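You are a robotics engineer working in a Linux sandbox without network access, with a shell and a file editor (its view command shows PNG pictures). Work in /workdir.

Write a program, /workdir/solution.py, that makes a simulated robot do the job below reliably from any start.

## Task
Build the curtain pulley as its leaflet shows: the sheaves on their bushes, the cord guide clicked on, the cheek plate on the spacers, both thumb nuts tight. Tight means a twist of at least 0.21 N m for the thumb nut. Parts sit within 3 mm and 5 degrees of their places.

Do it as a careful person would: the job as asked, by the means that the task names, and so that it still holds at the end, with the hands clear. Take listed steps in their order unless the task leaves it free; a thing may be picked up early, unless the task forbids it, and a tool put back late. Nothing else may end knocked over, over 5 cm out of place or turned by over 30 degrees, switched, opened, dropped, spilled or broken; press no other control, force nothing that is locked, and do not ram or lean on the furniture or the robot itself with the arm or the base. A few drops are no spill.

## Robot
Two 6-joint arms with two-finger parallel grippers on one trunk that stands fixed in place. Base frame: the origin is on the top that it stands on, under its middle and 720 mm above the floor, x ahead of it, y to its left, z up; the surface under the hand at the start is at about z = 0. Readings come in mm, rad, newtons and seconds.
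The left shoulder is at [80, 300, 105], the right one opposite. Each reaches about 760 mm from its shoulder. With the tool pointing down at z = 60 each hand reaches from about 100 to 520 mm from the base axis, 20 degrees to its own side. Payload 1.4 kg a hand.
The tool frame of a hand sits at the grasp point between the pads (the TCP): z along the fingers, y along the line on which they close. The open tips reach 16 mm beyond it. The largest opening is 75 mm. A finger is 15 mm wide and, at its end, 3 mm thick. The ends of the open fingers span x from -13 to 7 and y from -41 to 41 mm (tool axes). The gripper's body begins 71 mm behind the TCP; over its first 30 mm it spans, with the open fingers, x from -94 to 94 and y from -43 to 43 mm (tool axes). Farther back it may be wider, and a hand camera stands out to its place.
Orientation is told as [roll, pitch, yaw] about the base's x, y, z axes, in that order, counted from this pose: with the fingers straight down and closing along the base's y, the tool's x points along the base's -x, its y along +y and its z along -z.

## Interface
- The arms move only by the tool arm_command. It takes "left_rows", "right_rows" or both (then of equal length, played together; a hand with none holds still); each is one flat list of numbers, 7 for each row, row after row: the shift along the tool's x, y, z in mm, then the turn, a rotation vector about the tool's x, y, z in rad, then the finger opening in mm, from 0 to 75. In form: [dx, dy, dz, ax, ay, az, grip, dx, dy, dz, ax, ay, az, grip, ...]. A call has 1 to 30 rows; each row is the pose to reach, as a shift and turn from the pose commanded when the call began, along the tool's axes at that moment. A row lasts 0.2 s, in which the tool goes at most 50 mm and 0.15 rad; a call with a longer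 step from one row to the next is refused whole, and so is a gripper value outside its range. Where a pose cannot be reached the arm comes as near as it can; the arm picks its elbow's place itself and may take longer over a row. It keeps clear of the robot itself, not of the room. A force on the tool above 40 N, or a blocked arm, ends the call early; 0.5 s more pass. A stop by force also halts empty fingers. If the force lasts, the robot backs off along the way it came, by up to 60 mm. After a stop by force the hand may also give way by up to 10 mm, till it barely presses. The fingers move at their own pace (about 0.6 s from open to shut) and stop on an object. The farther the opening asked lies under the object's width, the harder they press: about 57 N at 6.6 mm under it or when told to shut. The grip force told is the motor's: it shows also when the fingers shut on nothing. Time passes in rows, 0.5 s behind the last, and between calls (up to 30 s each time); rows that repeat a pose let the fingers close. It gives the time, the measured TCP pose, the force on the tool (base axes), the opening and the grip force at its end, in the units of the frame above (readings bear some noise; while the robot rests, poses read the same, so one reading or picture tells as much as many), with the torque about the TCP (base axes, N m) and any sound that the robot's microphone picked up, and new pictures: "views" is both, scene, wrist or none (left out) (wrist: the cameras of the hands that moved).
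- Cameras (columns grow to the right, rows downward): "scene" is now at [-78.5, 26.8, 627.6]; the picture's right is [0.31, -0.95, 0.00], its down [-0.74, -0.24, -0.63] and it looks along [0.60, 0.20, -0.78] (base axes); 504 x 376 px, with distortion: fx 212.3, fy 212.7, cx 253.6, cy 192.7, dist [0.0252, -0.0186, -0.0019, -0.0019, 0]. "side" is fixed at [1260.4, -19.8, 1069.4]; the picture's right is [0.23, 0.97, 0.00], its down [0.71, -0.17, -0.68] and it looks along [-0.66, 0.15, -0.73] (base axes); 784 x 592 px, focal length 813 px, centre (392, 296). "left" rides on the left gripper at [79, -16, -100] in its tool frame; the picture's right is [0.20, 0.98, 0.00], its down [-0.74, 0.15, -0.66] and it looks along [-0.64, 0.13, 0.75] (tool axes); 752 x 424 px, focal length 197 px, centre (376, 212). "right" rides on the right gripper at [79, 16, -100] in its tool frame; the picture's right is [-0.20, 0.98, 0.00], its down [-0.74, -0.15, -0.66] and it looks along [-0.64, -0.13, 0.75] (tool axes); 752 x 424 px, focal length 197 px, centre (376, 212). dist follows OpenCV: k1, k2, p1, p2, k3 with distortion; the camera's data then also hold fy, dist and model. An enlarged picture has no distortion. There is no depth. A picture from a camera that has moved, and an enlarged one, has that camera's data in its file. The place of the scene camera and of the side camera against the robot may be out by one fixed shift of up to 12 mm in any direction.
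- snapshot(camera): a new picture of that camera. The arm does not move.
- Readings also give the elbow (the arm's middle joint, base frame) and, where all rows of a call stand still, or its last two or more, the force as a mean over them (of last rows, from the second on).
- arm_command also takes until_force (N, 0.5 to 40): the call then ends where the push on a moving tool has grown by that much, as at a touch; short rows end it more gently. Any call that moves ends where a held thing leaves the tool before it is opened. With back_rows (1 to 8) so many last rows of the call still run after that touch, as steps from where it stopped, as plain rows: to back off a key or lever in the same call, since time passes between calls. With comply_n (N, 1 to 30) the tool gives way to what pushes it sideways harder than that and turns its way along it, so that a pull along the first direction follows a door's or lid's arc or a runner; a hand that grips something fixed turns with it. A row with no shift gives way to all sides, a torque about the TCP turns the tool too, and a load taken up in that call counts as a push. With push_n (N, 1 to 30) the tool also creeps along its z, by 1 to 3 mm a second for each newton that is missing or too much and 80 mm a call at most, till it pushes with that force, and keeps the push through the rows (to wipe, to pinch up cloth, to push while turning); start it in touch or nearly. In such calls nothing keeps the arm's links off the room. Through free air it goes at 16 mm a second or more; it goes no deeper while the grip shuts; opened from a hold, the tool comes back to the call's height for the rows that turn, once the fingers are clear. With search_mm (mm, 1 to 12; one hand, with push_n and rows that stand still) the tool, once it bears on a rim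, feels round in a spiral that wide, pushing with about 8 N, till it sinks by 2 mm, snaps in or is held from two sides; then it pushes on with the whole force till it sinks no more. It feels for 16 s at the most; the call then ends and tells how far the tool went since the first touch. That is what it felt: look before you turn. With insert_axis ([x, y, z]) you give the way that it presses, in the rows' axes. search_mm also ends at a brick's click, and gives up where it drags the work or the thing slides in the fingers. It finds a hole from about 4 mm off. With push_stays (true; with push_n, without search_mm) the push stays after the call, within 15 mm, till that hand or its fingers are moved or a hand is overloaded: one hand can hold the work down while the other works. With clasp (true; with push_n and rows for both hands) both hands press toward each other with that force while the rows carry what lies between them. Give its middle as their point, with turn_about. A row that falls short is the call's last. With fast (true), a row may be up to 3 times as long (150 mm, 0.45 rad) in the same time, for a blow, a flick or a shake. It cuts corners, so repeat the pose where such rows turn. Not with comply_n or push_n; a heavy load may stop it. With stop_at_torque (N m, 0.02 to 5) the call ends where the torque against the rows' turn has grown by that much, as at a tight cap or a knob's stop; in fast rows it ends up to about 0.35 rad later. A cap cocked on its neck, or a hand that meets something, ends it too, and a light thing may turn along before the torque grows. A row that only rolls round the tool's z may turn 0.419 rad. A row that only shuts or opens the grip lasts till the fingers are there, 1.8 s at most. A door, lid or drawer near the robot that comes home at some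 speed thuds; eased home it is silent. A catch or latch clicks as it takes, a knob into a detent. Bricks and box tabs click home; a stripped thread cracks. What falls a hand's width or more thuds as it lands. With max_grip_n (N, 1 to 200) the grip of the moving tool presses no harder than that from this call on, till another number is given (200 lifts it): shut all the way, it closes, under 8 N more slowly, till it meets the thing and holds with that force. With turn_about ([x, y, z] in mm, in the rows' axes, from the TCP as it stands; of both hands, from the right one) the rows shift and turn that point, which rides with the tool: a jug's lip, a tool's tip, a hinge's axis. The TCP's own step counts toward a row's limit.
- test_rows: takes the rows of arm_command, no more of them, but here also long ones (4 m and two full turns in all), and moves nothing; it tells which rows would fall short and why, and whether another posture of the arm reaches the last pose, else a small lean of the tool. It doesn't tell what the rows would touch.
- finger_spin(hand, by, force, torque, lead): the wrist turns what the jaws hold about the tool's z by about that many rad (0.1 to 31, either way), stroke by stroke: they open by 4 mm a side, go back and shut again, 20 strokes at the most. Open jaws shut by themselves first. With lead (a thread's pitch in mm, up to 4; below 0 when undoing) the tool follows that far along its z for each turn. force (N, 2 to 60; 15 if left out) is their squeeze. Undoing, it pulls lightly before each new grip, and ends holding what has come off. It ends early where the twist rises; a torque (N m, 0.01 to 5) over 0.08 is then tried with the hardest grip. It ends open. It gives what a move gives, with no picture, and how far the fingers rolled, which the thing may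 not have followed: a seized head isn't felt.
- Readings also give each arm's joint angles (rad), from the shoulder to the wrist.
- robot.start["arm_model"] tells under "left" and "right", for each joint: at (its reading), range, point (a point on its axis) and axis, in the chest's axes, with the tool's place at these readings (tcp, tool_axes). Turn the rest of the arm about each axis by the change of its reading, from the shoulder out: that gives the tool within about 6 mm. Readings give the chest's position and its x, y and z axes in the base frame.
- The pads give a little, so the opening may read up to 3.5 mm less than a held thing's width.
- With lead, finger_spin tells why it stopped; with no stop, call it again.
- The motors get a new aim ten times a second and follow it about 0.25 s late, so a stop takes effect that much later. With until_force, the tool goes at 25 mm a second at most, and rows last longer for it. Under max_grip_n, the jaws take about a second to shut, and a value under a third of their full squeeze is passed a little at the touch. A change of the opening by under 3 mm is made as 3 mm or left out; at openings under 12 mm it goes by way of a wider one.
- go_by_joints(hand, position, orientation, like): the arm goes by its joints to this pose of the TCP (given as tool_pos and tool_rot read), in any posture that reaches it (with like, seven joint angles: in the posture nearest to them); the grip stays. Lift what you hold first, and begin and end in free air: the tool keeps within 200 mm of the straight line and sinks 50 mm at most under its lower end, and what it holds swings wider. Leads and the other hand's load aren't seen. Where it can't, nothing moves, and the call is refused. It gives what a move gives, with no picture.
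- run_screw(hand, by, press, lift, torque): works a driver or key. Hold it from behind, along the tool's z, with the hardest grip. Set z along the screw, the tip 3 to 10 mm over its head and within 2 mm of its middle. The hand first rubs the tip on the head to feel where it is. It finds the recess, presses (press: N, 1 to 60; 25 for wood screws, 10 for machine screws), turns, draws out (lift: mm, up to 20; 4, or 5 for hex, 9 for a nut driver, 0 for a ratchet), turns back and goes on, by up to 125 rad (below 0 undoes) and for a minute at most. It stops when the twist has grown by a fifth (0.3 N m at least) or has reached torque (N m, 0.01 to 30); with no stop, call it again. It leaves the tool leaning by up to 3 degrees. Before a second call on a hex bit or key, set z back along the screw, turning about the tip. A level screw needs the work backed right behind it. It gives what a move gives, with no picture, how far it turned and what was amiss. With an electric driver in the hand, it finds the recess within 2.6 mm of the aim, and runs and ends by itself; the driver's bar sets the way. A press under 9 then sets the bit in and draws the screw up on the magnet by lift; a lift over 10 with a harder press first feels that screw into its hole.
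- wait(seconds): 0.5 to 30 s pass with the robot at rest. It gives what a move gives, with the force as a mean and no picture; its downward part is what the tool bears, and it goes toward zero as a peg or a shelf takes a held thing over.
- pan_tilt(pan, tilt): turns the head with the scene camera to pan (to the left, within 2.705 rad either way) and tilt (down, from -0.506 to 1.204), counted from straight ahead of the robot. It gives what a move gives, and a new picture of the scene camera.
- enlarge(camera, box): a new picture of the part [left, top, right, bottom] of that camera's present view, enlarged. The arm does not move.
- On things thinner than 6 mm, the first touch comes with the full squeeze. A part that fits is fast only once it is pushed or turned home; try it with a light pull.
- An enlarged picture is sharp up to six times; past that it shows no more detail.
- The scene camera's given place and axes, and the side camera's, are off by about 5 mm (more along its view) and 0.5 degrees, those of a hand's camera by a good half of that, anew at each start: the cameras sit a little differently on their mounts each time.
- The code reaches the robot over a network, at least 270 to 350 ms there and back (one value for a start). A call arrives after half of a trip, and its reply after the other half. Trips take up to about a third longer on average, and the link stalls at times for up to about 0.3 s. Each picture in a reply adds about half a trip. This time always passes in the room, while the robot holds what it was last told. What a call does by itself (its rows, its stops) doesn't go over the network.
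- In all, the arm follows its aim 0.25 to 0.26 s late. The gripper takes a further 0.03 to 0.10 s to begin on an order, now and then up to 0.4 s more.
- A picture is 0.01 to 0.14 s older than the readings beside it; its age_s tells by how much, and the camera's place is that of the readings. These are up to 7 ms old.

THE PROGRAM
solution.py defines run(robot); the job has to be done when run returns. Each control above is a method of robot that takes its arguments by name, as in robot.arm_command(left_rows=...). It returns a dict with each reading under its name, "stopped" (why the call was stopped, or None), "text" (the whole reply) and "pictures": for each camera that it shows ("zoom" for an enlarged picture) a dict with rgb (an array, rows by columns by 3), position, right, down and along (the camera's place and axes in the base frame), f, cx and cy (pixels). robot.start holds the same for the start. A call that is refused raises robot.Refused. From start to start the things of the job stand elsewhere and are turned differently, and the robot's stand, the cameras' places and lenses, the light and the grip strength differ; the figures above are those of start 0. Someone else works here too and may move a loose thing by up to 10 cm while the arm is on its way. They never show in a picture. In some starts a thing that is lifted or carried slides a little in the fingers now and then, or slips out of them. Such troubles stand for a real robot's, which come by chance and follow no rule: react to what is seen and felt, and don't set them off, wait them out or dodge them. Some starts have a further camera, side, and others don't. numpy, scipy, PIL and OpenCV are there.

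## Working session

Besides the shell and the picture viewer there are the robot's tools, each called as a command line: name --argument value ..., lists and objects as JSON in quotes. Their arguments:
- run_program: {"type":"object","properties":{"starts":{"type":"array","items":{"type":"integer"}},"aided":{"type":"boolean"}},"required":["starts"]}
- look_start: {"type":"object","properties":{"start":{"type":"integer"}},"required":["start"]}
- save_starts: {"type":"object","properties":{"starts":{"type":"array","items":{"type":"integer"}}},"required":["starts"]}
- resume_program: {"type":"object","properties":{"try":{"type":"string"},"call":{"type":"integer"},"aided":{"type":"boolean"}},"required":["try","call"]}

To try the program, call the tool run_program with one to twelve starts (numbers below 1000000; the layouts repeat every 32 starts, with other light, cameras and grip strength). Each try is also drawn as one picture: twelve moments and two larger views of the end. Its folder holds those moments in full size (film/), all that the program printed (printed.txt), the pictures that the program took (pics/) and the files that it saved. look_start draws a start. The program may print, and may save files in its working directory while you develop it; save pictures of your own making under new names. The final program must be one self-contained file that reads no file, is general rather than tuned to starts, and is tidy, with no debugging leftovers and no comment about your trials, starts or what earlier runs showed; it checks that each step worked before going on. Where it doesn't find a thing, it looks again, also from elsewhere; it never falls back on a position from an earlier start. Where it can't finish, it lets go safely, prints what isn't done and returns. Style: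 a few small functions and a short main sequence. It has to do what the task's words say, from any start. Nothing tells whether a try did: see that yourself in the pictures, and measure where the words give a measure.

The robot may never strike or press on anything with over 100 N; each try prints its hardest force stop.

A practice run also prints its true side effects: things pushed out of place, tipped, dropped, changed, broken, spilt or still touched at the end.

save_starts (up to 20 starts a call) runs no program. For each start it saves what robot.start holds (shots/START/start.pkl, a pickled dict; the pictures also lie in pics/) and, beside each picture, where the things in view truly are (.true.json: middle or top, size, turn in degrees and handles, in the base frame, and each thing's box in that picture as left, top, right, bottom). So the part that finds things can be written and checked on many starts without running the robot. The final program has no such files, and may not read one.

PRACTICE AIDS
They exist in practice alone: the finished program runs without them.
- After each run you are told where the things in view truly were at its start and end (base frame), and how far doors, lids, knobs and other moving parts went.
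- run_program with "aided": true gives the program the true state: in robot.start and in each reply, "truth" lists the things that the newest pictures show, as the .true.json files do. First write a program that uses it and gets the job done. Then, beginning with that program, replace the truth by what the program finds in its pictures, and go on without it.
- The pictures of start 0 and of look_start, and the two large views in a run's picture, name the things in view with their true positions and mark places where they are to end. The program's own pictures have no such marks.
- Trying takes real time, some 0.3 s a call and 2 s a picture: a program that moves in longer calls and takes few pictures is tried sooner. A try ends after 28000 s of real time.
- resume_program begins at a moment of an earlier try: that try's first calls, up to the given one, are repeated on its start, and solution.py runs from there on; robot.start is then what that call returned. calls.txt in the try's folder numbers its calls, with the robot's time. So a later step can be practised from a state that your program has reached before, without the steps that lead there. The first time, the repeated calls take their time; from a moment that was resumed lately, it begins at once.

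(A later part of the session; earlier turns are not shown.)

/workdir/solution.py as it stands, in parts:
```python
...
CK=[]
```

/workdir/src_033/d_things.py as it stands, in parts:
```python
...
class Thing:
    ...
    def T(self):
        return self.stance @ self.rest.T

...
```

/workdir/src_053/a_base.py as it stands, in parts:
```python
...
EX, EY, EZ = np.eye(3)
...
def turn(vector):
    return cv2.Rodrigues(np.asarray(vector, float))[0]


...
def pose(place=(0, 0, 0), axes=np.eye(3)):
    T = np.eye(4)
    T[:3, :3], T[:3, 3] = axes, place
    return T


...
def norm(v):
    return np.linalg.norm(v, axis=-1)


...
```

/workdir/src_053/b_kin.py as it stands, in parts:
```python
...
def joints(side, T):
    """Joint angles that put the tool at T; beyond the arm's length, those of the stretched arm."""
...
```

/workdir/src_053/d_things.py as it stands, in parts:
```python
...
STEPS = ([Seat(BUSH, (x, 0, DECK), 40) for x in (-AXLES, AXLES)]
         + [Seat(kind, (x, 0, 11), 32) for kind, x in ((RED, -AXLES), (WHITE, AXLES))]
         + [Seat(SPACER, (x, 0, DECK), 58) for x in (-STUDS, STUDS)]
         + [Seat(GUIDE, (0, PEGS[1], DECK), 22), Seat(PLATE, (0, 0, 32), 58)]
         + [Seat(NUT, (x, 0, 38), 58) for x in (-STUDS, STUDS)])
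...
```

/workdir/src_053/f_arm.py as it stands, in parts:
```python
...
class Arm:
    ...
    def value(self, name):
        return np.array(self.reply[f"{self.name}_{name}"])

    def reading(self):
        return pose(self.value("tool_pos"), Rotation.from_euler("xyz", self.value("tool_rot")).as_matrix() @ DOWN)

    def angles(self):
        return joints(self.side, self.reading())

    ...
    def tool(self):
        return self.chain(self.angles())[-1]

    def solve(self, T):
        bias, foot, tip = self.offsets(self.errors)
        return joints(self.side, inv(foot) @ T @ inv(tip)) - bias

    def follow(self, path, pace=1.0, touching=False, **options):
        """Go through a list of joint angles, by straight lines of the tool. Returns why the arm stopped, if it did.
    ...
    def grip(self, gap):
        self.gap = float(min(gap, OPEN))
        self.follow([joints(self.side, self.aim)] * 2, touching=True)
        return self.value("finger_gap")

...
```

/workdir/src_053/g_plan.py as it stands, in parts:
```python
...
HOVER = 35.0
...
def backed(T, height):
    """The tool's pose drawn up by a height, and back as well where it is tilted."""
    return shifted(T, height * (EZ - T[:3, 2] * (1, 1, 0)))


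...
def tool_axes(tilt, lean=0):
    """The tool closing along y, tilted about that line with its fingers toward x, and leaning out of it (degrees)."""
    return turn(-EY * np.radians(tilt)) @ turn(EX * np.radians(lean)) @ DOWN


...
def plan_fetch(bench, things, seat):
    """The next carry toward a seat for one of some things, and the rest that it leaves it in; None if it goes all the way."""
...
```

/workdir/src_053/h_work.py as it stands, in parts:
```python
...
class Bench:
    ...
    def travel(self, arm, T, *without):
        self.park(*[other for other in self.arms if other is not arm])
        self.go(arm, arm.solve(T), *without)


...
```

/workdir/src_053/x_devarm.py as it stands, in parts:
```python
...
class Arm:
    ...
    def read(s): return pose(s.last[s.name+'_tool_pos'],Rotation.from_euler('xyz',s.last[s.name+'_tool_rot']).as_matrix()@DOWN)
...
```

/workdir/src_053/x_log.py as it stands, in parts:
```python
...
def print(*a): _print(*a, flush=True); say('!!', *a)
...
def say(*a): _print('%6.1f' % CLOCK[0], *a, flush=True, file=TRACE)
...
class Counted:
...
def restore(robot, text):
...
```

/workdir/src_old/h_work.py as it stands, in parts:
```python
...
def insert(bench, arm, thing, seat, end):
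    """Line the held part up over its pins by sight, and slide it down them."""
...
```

View /workdir/dev/s.png

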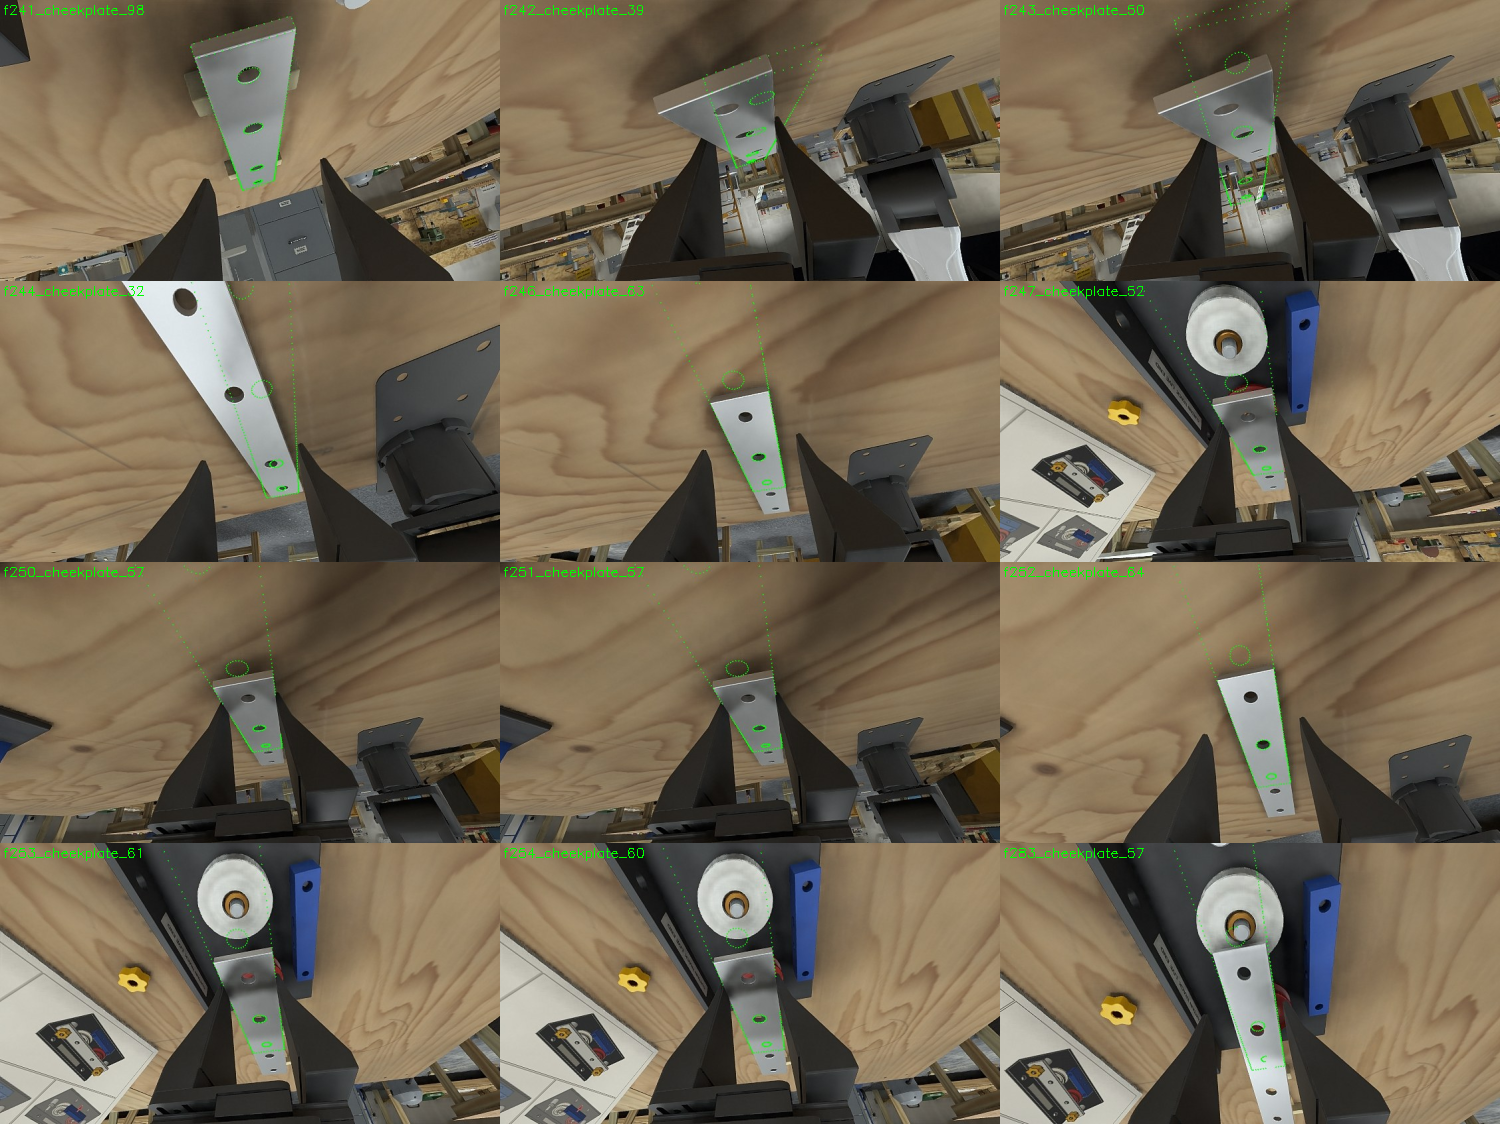

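```bash
cd /workdir; cat src/x_far.py src/x_jit.py | head -40; cat > src/x_osc.py <<'EOF'

LIMIT=99
def run(robot):
    robot=Counted(robot); bench=restore(robot,CK[0])
    seat=STEPS[len(bench.seated)]
    carry,rest=plan_fetch(bench,[t for t in bench.loose if t.kind is seat.kind],seat)
    arm=carry.arm; arm.grip(36); bench.travel(arm,backed(carry.start,HOVER))
    say('q',arm.angles())
    rec=[]; cmd=[np.eye(4)]
    def go(T,tag,**k):
        q0=arm.angles(); R0=arm.reading(); q=arm.solve(T); arm.follow([q],**k); q1=arm.angles()
        say(tag,'want',np.degrees(q-q0).round(2),'got',np.degrees(q1-q0).round(2),'off',(arm.tool()[:3,3]-T[:3,3]).round(1),'F',arm.value('contact_force'))
        rec.append((q0,q,q1,arm.value('contact_force')))
    for rep in range(3):
        for h,n in ((60,2),(42,3),(28,1),(20,6)):
            for k in range(n): go(backed(carry.start,h),'h%d'%h)
        q0=arm.angles(); arm.reply=robot.wait(seconds=2); say('wait',np.degrees(arm.angles()-q0).round(2))
    pickle.dump(rec,open('rec.pkl','wb'))
    say(arm.reply['text'])
EOF
dev/mk.sh x_osc runs/054_start259/ck_140_bush.txt
```

```text
def run(robot):
    robot=Counted(robot); b=restore(robot,CK[0]); arm=b.arms[1]; arm.grip(36)
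    for tilt,lean in ((66,0),(64,-26)):
        T=pose((480,420,75),yawed(np.arctan2(120,420))[:3,:3]@tool_axes(tilt,0))@yawed(np.radians(lean*.6))
        say(arm.solve(T)); b.travel(arm,T)
        for z in range(60,20,-4):
            st=arm.move(shifted(T,EZ*(z-75)),pace=.3); C=arm.tool()@arm.mount; C0=arm.tool()@pose((79,-16,-100))
            say('tool z %.1f camera z %.1f %.1f cube low %.1f'%(arm.tool()[2,3],C[2,3],C0[2,3],C0[2,3]-11*np.abs(C[2,:3]).sum()))
            if st or arm.tool()[2,3]>z+9: break
        arm.move(T)
def run(robot):
    R=Arm(robot,'right'); _move(R,pose((350,-100,130),turn(EZ*.5)@DOWN)); _move(R,pose((350,-100,120),turn(EZ*.5)@DOWN))
    A=R.reading()[:3,:3]
    def rel(*ds,**kw):
        R.reply=robot.arm_command(right_rows=[float(x) for d in ds for x in (*(A.T@np.array(d,float)),0,0,0,75)],**kw); return R.reading()[:3,3]
    def series(tag,moves):
        p0=R.reading()[:3,3]; c=np.zeros(3); out=[]
        for m in moves: c=c+m[-1]; out.append(rel(*m)-p0-c)
        say(tag); say(np.array(out).T)
    series('zero',[[(0,0,0)]]*5)
    series('x .3',[[(.3,0,0)]]*12)
    series('y .3',[[(0,.3,0)]]*12)
    series('z -1',[[(0,0,-1)]]*12)
    series('cycle',[[(0,0,6),(0,0,6),(0,0,3),(0,0,0)]]*10)
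    series('slowcycle',[[(0,0,4),(0,0,4)]+[(0,0,z) for z in np.arange(3.5,-.1,-.5)]+[(0,0,0)]*2]*10)
    series('dither',[[(r*np.cos(k*1.6),r*np.sin(k*1.6),0) for k,r in enumerate(np.linspace(2,0,10))]]*8)
    series('ditherx',[[(.3+r*np.cos(k*1.6),r*np.sin(k*1.6),0) for k,r in enumerate(np.linspace(2,0,6))]]*10)
    series('down3',[[(0,0,3)]*1]*8)
    series('down3',[[(0,0,-3)]*1]*8)
    series('down3slow',[[(0,0,z) for z in (-.5,-1,-1.5,-2,-2.5,-3)]*1]*8)
    for k in range(12):
        rel((.3,0,0)); say(R.value('joint angles')*1000)
1734 solution.py
```

resume_program --try "054_start259" --call 140

```text
start 259: the program ran to its end; ended at 349 s after 44 calls; force stops 0; side effects: none; picture: runs/055_start259/film.png
truly, at the start (base frame, mm): bronze bush middle [616.0, 40.0, 12.0], turned -144.0 degrees; red sheave wheel middle [304.0, -21.0, 9.0], turned -173.0 degrees; spacer sleeve middle [351.0, 62.0, 12.0], turned 28.0 degrees; bronze bush middle [281.0, 81.0, 12.0], turned -118.0 degrees; white sheave wheel middle [410.0, 95.0, 9.0], turned 88.0 degrees; spacer sleeve middle [749.0, -262.0, 12.0], turned 76.0 degrees; cheek plate middle [721.0, -57.0, 19.0], turned -175.0 degrees; thumb nut middle [488.0, -198.0, 9.0], turned 17.0 degrees; thumb nut middle [233.0, -76.0, 9.0], turned 89.0 degrees; cord guide middle [182.0, -142.0, 9.0], turned 171.0 degrees; curtain pulley leaflet middle [455.0, -349.0, 133.0], turned -176.0 degrees; pinspot leaflet middle [470.0, -706.0, 133.0], turned 0.0 degrees; pulley frame middle [470.0, -59.0, 29.0], turned -180.0 degrees
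truly, at the end (base frame, mm): bronze bush middle [616.0, 40.0, 12.0], turned -144.0 degrees; red sheave wheel middle [304.0, -21.0, 9.0], turned -173.0 degrees; spacer sleeve middle [351.0, 62.0, 12.0], turned 28.0 degrees; bronze bush middle [511.0, -60.0, 20.0], turned -143.0 degrees; white sheave wheel middle [410.0, 95.0, 9.0], turned 88.0 degrees; spacer sleeve middle [749.0, -262.0, 12.0], turned 76.0 degrees; cheek plate middle [721.0, -57.0, 19.0], turned -175.0 degrees; thumb nut middle [488.0, -198.0, 9.0], turned 17.0 degrees; thumb nut middle [233.0, -76.0, 9.0], turned 89.0 degrees; cord guide middle [182.0, -142.0, 9.0], turned 171.0 degrees; batten rest middle [721.0, -57.0, 8.0], turned -175.0 degrees; pulley frame middle [470.0, -59.0, 29.0], turned -180.0 degrees; curtain pulley leaflet middle [455.0, -349.0, 133.0], turned -176.0 degrees
```

```bash
cd /workdir; cut -c1-230 runs/055_start259/trace.txt
```

```text
 300.9 q [-0.4   1.03  0.62  0.92  0.1   0.12]
 302.1 h60 want [ 0.11 -5.25  4.85  0.94  0.22  0.12] got [ 0.11 -3.85  3.81  1.4   0.24  0.1 ] off [ 0.8 -0.4 -8.2] F [ 0.2  0.3 -0.8]
 303.2 h60 want [-0.   -1.4   1.04 -0.46 -0.02  0.02] got [-0.02 -2.43  2.27 -0.87  0.09  0.15] off [-1.9  0.4  3.2] F [ 4.3 -1.2  1.2]
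 304.3 h42 want [-0.11  4.65 -3.87 -0.59 -0.19 -0.23] got [-0.14  4.19 -3.5  -0.43 -0.14 -0.15] off [-1.6  0.2  2. ] F [-6.7  3.5 -1.6]
 305.4 h42 want [ 0.04  0.46 -0.37 -0.16 -0.05 -0.08] got [ 0.06  0.47 -0.64  0.17  0.03  0.05] off [-0.3  0.3  0.9] F [-2.7  1.6 -1. ]
 306.5 h42 want [-0.02 -0.01  0.27 -0.33 -0.08 -0.14] got [ 0.01 -0.43  1.28 -1.12 -0.18 -0.35] off [ 0.2  0.4 -0.7] F [ 5.5 -2.4  0.4]
 307.7 h28 want [-0.12  3.65 -3.96  0.49  0.05  0.14] got [-0.19  4.08 -5.09  1.29 -0.02 -0.14] off [-0.2 -0.6  1.2] F [-6.7  2.5 -2. ]
 308.7 h20 want [ 0.01  1.66 -1.05 -0.71  0.04  0.23] got [ 0.01  1.74 -0.96 -0.76  0.13  0.39] off [-0.3 -0.1 -1.3] F [-2.7  1.3  0.1]
 309.8 h20 want [ 0.   -0.08 -0.1   0.05 -0.09 -0.16] got [ 0.07 -0.09  0.07 -0.21  0.03 -0.01] off [ 0.6  0.2 -0.5] F [-0.9  1.   0. ]
 310.8 h20 want [-0.07  0.01 -0.17  0.26 -0.13 -0.16] got [-0.06 -0.04  0.01 -0.13 -0.26 -0.35] off [ 1.  -0.1  0.1] F [-2.4  1.6  0.1]
 311.8 h20 want [-0.01  0.05 -0.19  0.39  0.13  0.19] got [-0.11  0.22 -0.32  0.37 -0.2   0.03] off [ 0.2 -0.3 -0.9] F [-1.9  0.6 -0.3]
 312.8 h20 want [ 0.1  -0.17  0.14  0.02  0.33  0.17] got [ 0.1  -0.28  1.01 -0.58  0.31  0.34] off [-0.2  0.4 -3.2] F [-0.9 -0.3 -1.3]
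 313.9 h20 want [-0.01  0.11 -0.88  0.6   0.02 -0.18] got [-0.09  0.86 -2.96  1.95  0.23 -0.13] off [-0.1 -1.5  2.7] F [ 2.6 -1.   1.3]
 316.7 wait [ 0.06 -0.    0.15  0.02 -0.05 -0.03]
 317.7 h60 want [ 0.29 -9.7   9.69 -0.17 -0.    0.21] got [ 0.3  -8.95  8.88 -1.25  0.1   0.25] off [ 5.8 -2.7 -0.4] F [ 1.9 -0.5 -0.2]
 318.8 h60 want [-0.01 -0.75  0.81  1.07 -0.1  -0.03] got [-0.05 -0.1  -1.13  3.07 -0.09 -0.1 ] off [-2.   0.3  2. ] F [ 2.8 -0.7  0.6]
 319.9 h42 want [-0.08  2.98 -0.69 -3.   -0.08 -0.04] got [-0.    2.55 -0.44 -2.58 -0.06  0.06] off [-1.6  1.6  2. ] F [-1.8  1.   0.2]
 320.9 h42 want [-0.08  0.43 -0.25 -0.42 -0.03 -0.1 ] got [-0.05 -0.08  1.35 -1.2   0.08 -0.03] off [-1.6  0.8 -3.3] F [-3.6  1.5 -0.9]
 322.1 h42 want [-0.03  0.51 -1.6   0.78 -0.11 -0.07] got [-0.16  0.51 -1.55  0.54 -0.26 -0.17] off [ 0.3 -1.2  0.1] F [ 5.7 -2.9  0.6]
 323.1 h28 want [ 0.03  3.24 -2.99 -0.06  0.09  0.03] got [ 0.17  1.7  -0.48 -1.26  0.15  0.04] off [-1.4  2.   2.2] F [-6.6  1.9 -1.3]
 324.3 h20 want [-0.19  3.62 -4.69  1.29 -0.09 -0.06] got [-0.21  4.42 -5.62  1.88 -0.07 -0.03] off [-0.2 -0.1 -3.6] F [-4.5  2.4 -1. ]
 325.4 h20 want [ 0.02 -0.81  0.93 -0.59 -0.01 -0.03] got [ 0.06 -0.87  1.3  -0.83  0.08  0.03] off [-0.1  0.3 -1.2] F [ 5.8 -2.2  0.9]
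 326.5 h20 want [-0.05  0.06 -0.37  0.24 -0.09 -0.06] got [-0.13 -0.51  0.56 -0.54 -0.21  0.  ] off [ 0.4 -0.7  1.5] F [ 5.  -1.3  0.6]
 327.7 h20 want [ 0.08  0.57 -0.93  0.78  0.11 -0.06] got [ 0.14  0.17 -0.08  0.37  0.04 -0.09] off [-0.4  1.  -0.4] F [ 6.1 -1.8  0.1]
 328.8 h20 want [-0.06  0.4  -0.85  0.4   0.08  0.03] got [-0.04  1.09 -2.36  1.27 -0.02 -0.03] off [0.8 0.1 0.7] F [ 5.5 -1.7 -0.2]
 329.8 h20 want [-0.02 -0.68  1.51 -0.87  0.1   0.07] got [-0.08 -0.42  1.33 -0.68  0.05 -0.05] off [-0.6 -0.3 -2. ] F [-0.5  1.3 -0.6]
 332.7 wait [-0.01  0.04 -0.09  0.06 -0.01 -0.01]
 334.1 h60 want [ 0.34 -9.25  8.03  0.96  0.21  0.35] got [ 0.31 -9.92  9.88 -0.71  0.41  0.45] off [ 0.4 -1.1 -1.8] F [ 6.6 -2.6  0.8]
 335.2 h60 want [ 0.03  0.67 -1.86  1.67 -0.2  -0.1 ] got [-0.    1.07 -3.56  3.23 -0.13 -0.19] off [-1.1 -0.2  3.8] F [-6.   2.9 -2.6]
 336.4 h42 want [-0.09  3.23 -0.93 -2.55 -0.14 -0.02] got [ 0.06  2.88 -0.88 -2.63  0.    0.2 ] off [0.9 1.1 3.3] F [-5.5  1.9 -1. ]
 337.4 h42 want [-0.16  0.35 -0.05  0.08 -0.15 -0.22] got [-0.11  0.86 -0.8   0.59 -0.32 -0.24] off [ 0.5  0.9 -1.5] F [ 1.  -0.9  1.6]
 338.6 h42 want [-0.05 -0.52  0.75 -0.51  0.17  0.02] got [-0.15  0.57 -1.29  0.71 -0.08 -0.12] off [ 0.8 -0.8 -0.6] F [-1.3  0.4 -0.1]
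 339.6 h28 want [ 0.    2.15 -0.9  -1.51  0.19  0.07] got [-0.05  0.28  2.61 -3.7   0.07 -0.1 ] off [-1.4  0.3  1.2] F [-1.   0.8  1. ]
 340.7 h20 want [-0.    3.95 -5.69  2.27  0.1   0.12] got [ 0.02  4.49 -6.86  3.25  0.47  0.32] off [-0.8 -0.4  0. ] F [-5.6  2.4 -0.9]
 341.8 h20 want [-0.02 -0.53  1.17 -0.97 -0.37 -0.2 ] got [-0.04 -0.22  0.89 -0.88 -0.72 -0.19] off [ 0.5  0.7 -1.7] F [-0.6 -1.5  1.1]
 342.8 h20 want [ 0.02 -0.31  0.27 -0.09  0.35 -0.01] got [ 0.07 -0.78  1.53 -1.06  0.35 -0.16] off [ 0.3  0.3 -1.2] F [-1.7  0.5 -0.9]
 343.9 h20 want [-0.05  0.47 -1.26  0.96 -0.    0.15] got [-0.07  0.67 -1.9   1.19  0.08  0.37] off [ 0.8 -0.6  1.5] F [-0.5  0.4 -1.1]
 344.9 h20 want [ 0.02 -0.19  0.64 -0.23 -0.08 -0.22] got [ 0.06 -0.13  0.68 -0.03  0.08 -0.1 ] off [-0.8  0.5 -1.3] F [ 2.9 -1.3 -0.2]
 345.9 h20 want [-0.05 -0.07 -0.04 -0.2  -0.15 -0.12] got [-0.14  0.39 -1.02  0.21 -0.11 -0.1 ] off [ 0.5 -1.4  0.6] F [-5.4  2.6 -0.8]
 348.7 wait [ 0.11 -0.05 -0.09 -0.02  0.08  0.08]
 348.7 clock: 348.7
left_tool_pos: [602.0, 54.1, 39.5]
left_tool_rot: [-0.03, -0.572, -0.545]
left_contact_force: [0.0, 0.7, 0.7]
left_mean force: [0.07, 0.26, 0.05]
left_ft_torque: [0.0, -0.05, 0.01]
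left_finger_gap: 36.0
left_gripper_force: 0.0
left_joint angles: [0.407, 1.094, 0.0, 0.559, 0.925, 1.468, -0.117]
left_elbow: [293.8, 199.1, 225.9]
right_tool_pos: [-58.8, -634.1, 349.6]
right_tool_rot: [0.007, -0.735, -1.909]
right_contact_force: [-0.3, 0.7, -0.6]
right_mean force: [0.06, -0.07, -0.26]
right_ft_torque: [0.0, 0.02, 0.01]
right_finger_gap: 26.7
right_gripper_force: 0.1
right_joint angles: [-1.918, 0.161, 0.0, 0.787, 1.459, 1.559, -0.005]
right_elbow: [39.0, -359.0, 365.9]
chest position: [0.0, 0.1, 105.1]
chest axes: [[1.0, 0.0, 0.0], [0.0, 1.0, 0.0], [0.0, 0.0, 1.0]]
head pan, tilt: [0.0, 1.0]
```

```bash
cd /workdir; cat dev/env.py | head -40; cat > dev/t_q2.py <<'EOF'
import sys,re,glob
sys.path.insert(0,'/workdir/dev')
from env import *
def nums(l): return [float(x) for x in re.findall(r'-?\d+\.?\d*',l)]
rows=[]
for d in sorted(glob.glob('/workdir/runs/05[124]_*/')):
    L=open(d+'trace.txt').read().split('\n')
    for i,l in enumerate(L):
        m=re.match(r'\s*[\d.]+ plan (\w) (\d+) t(\d+)',l)
        if not m: continue
        mv=[]; g=None
        for k in L[i+1:i+14]:
            if ' move ' in k: mv.append(nums(k)[1:7])
            if ' grip ' in k: g=nums(k)[1]; break
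            if ' plan ' in k: break
        if g is None or len(mv)<3: continue
        side=1 if m[1]=='l' else -1; p=np.array(mv[2][:3]); yaw=np.arctan2(p[1]-300*side,p[0]-60)
        q=joints(side,pose(p,turn(EZ*yaw)@tool_axes(float(m[3]))))
        rows.append((q[2],int(m[3]),[round(float(norm(np.array(x[3:]))),1) for x in mv[:3]],g,d.split('/')[-2],p.round(0)))
rows.sort(key=lambda r:r[0])
for r in rows[:32]: print('%.2f'%r[0],*r[1:])
Q=np.array([r[0] for r in rows]); E=np.array([r[2] for r in rows])
for a,b in ((0,.5),(.5,.6),(.6,.7),(.7,.8),(.8,1),(1,1.3),(1.3,3)):
    s=(Q>=a)&(Q<b)
    if s.any(): print(a,b,s.sum(),E[s].mean(0).round(1),E[s].max(0))
EOF
python3 dev/t_q2.py
```

```text
import pickle, sys, glob, json, os
for _f in sorted(glob.glob('/workdir/src/[a-w]_*.py')): exec(compile(open(_f).read(),_f,'exec'))
np.set_printoptions(precision=3,suppress=True,linewidth=160)
def readT(s,h): return pose(s[h+'_tool_pos'],Rotation.from_euler('xyz',s[h+'_tool_rot']).as_matrix()@DOWN)
from sheet import sheet
def draw(v,items,others=(),k=1,crop=None):
    im=cv2.resize(v.rgb[:,:,::-1].copy(),None,fx=k,fy=k,interpolation=cv2.INTER_CUBIC); allp=[]
    for sh,T in items:
        _,px,_=v.outline(sh,T,others); allp.append(px)
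        for u in px: cv2.circle(im,(int(round(((u[0]+.5)*k-.5)*4)),int(round(((u[1]+.5)*k-.5)*4))),2,(0,255,0),-1,cv2.LINE_8,2)
    if crop:
        p=np.vstack(allp)*k
        if len(p):
            c=((p.min(0)+p.max(0))/2).astype(int); h=int(max(p.max(0)-p.min(0))/2*crop)+5
            im=cv2.copyMakeBorder(im,h,h,h,h,0)[c[1]:c[1]+2*h,c[0]:c[0]+2*h]
    return im
TRUE = {'bronze bush':BUSH,'red sheave wheel':RED,'white sheave wheel':WHITE,'spacer sleeve':SPACER,'cord guide':GUIDE,'cheek plate':PLATE,'thumb nut':NUT}
_s=open('/workdir/src/x_log.py').read(); exec(_s[_s.index('def true_bench'):_s.index('import io, base64')])
class Fake:
    def __init__(s,i):
        from load import start
        s.start=start(i)
def bench_of(i):
    from load import truth
    b=Bench(Fake(i)); true_bench(b,truth(i)); return b
def load_ck(f):
    g=globals(); cwd=os.getcwd(); g['CLOCK']=[0]
    if 'restore' not in g: exec(_s[_s.index('import io, base64'):_s.index('def tell')],g)
    class R: pass
    return restore(R(),open(f).read())
def pic(f):
    j=json.load(open(f.replace('.png','.json'))); j={k:np.array(v) if isinstance(v,list) else v for k,v in j.items()}
    return dict(j,rgb=cv2.imread(f)[:,:,::-1].copy())
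0.24 10 [2.5, 0.6, 0.8] 55.4 051_start32 [570. 340.  19.]
0.24 10 [1.3, 2.1, 1.1] 16.5 051_start32 [528.  98.  25.]
0.24 20 [5.5, 7.5, 5.4] 16.7 052_start59 [176. 241.  26.]
0.24 44 [1.4, 13.0, 8.8] 37.6 052_start67 [676. -75.  35.]
0.24 37 [2.5, 6.1, 7.6] 0.0 054_start127 [687. 125.  31.]
0.24 26 [1.7, 1.4, 1.9] 16.5 054_start131 [612.  42.  26.]
0.24 50 [1.5, 2.4, 1.8] 16.5 054_start131 [ 740. -254.   28.]
0.24 44 [0.9, 1.4, 0.8] 37.4 054_start131 [676. -57.  34.]
0.24 20 [1.5, 3.2, 0.7] 37.4 054_start86 [622. 344.  31.]
0.24 26 [2.5, 2.5, 1.0] 16.5 054_start99 [604.  50.  24.]
0.24 44 [3.5, 2.3, 1.9] 37.6 054_start99 [669. -54.  32.]
0.26 10 [2.7, 3.6, 2.9] 30.0 051_start51 [ 567. -333.   23.]
0.36 10 [1.2, 2.1, 0.6] 37.4 052_start90 [565. 269.  27.]
0.45 10 [1.1, 3.3, 0.5] 37.4 052_start57 [369.  98.  28.]
0.47 10 [1.2, 6.6, 0.9] 16.6 054_start64 [522. 100.  26.]
0.47 35 [2.9, 4.8, 1.7] 16.7 052_start67 [612.  32.  26.]
0.50 50 [3.6, 5.1, 1.2] 16.5 054_start99 [ 733. -251.   29.]
0.51 10 [0.9, 0.4, 0.5] 55.4 054_start64 [563. 342.  19.]
0.52 35 [1.8, 3.6, 18.2] 0.0 054_start259 [610.  32.  25.]
0.54 10 [1.2, 3.5, 1.0] 16.5 051_start32 [ 325. -126.   24.]
0.55 20 [1.1, 1.5, 0.8] 16.6 052_start72 [475.  53.  25.]
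0.56 20 [6.4, 5.3, 1.3] 16.9 052_start60 [592. 187.  27.]
0.60 48 [1.8, 4.1, 0.9] 16.8 054_start86 [723. 264.  26.]
0.61 20 [1.5, 1.7, 1.0] 54.4 054_start86 [ 339. -168.   17.]
0.71 10 [2.4, 4.4, 0.1] 16.6 051_start42 [ 546. -221.   26.]
0.72 10 [0.7, 2.8, 0.9] 55.2 051_start44 [493. 537.  20.]
0.73 54 [1.1, 1.2, 2.9] 16.5 052_start67 [ 738. -270.   30.]
0.74 20 [1.4, 2.0, 1.3] 37.4 051_start49 [592. 282.  30.]
0.78 10 [0.5, 6.3, 0.6] 16.7 051_start49 [367. -79.  25.]
0.80 20 [1.0, 2.3, 1.9] 16.7 052_start57 [166. 218.  27.]
0.83 20 [0.9, 2.5, 1.6] 20.8 051_start42 [479. -21.  25.]
0.86 20 [1.3, 5.4, 0.8] 16.6 052_start72 [497.  -7.  25.]
0 0.5 17 [2.2 4.  2.3] [ 5.5 13.   8.8]
0.5 0.6 5 [2.3 2.9 4.4] [ 6.4  5.3 18.2]
0.6 0.7 2 [1.6 2.9 1. ] [1.8 4.1 1. ]
0.7 0.8 5 [1.2 3.3 1.2] [2.4 6.3 2.9]
0.8 1 19 [1.4 3.4 1.3] [5.1 9.5 3.8]
1 1.3 51 [1.1 2.9 1.4] [ 4.2  7.8 15.8]
1.3 3 305 [1.  1.7 0.8] [2.7 6.4 2.2]
```

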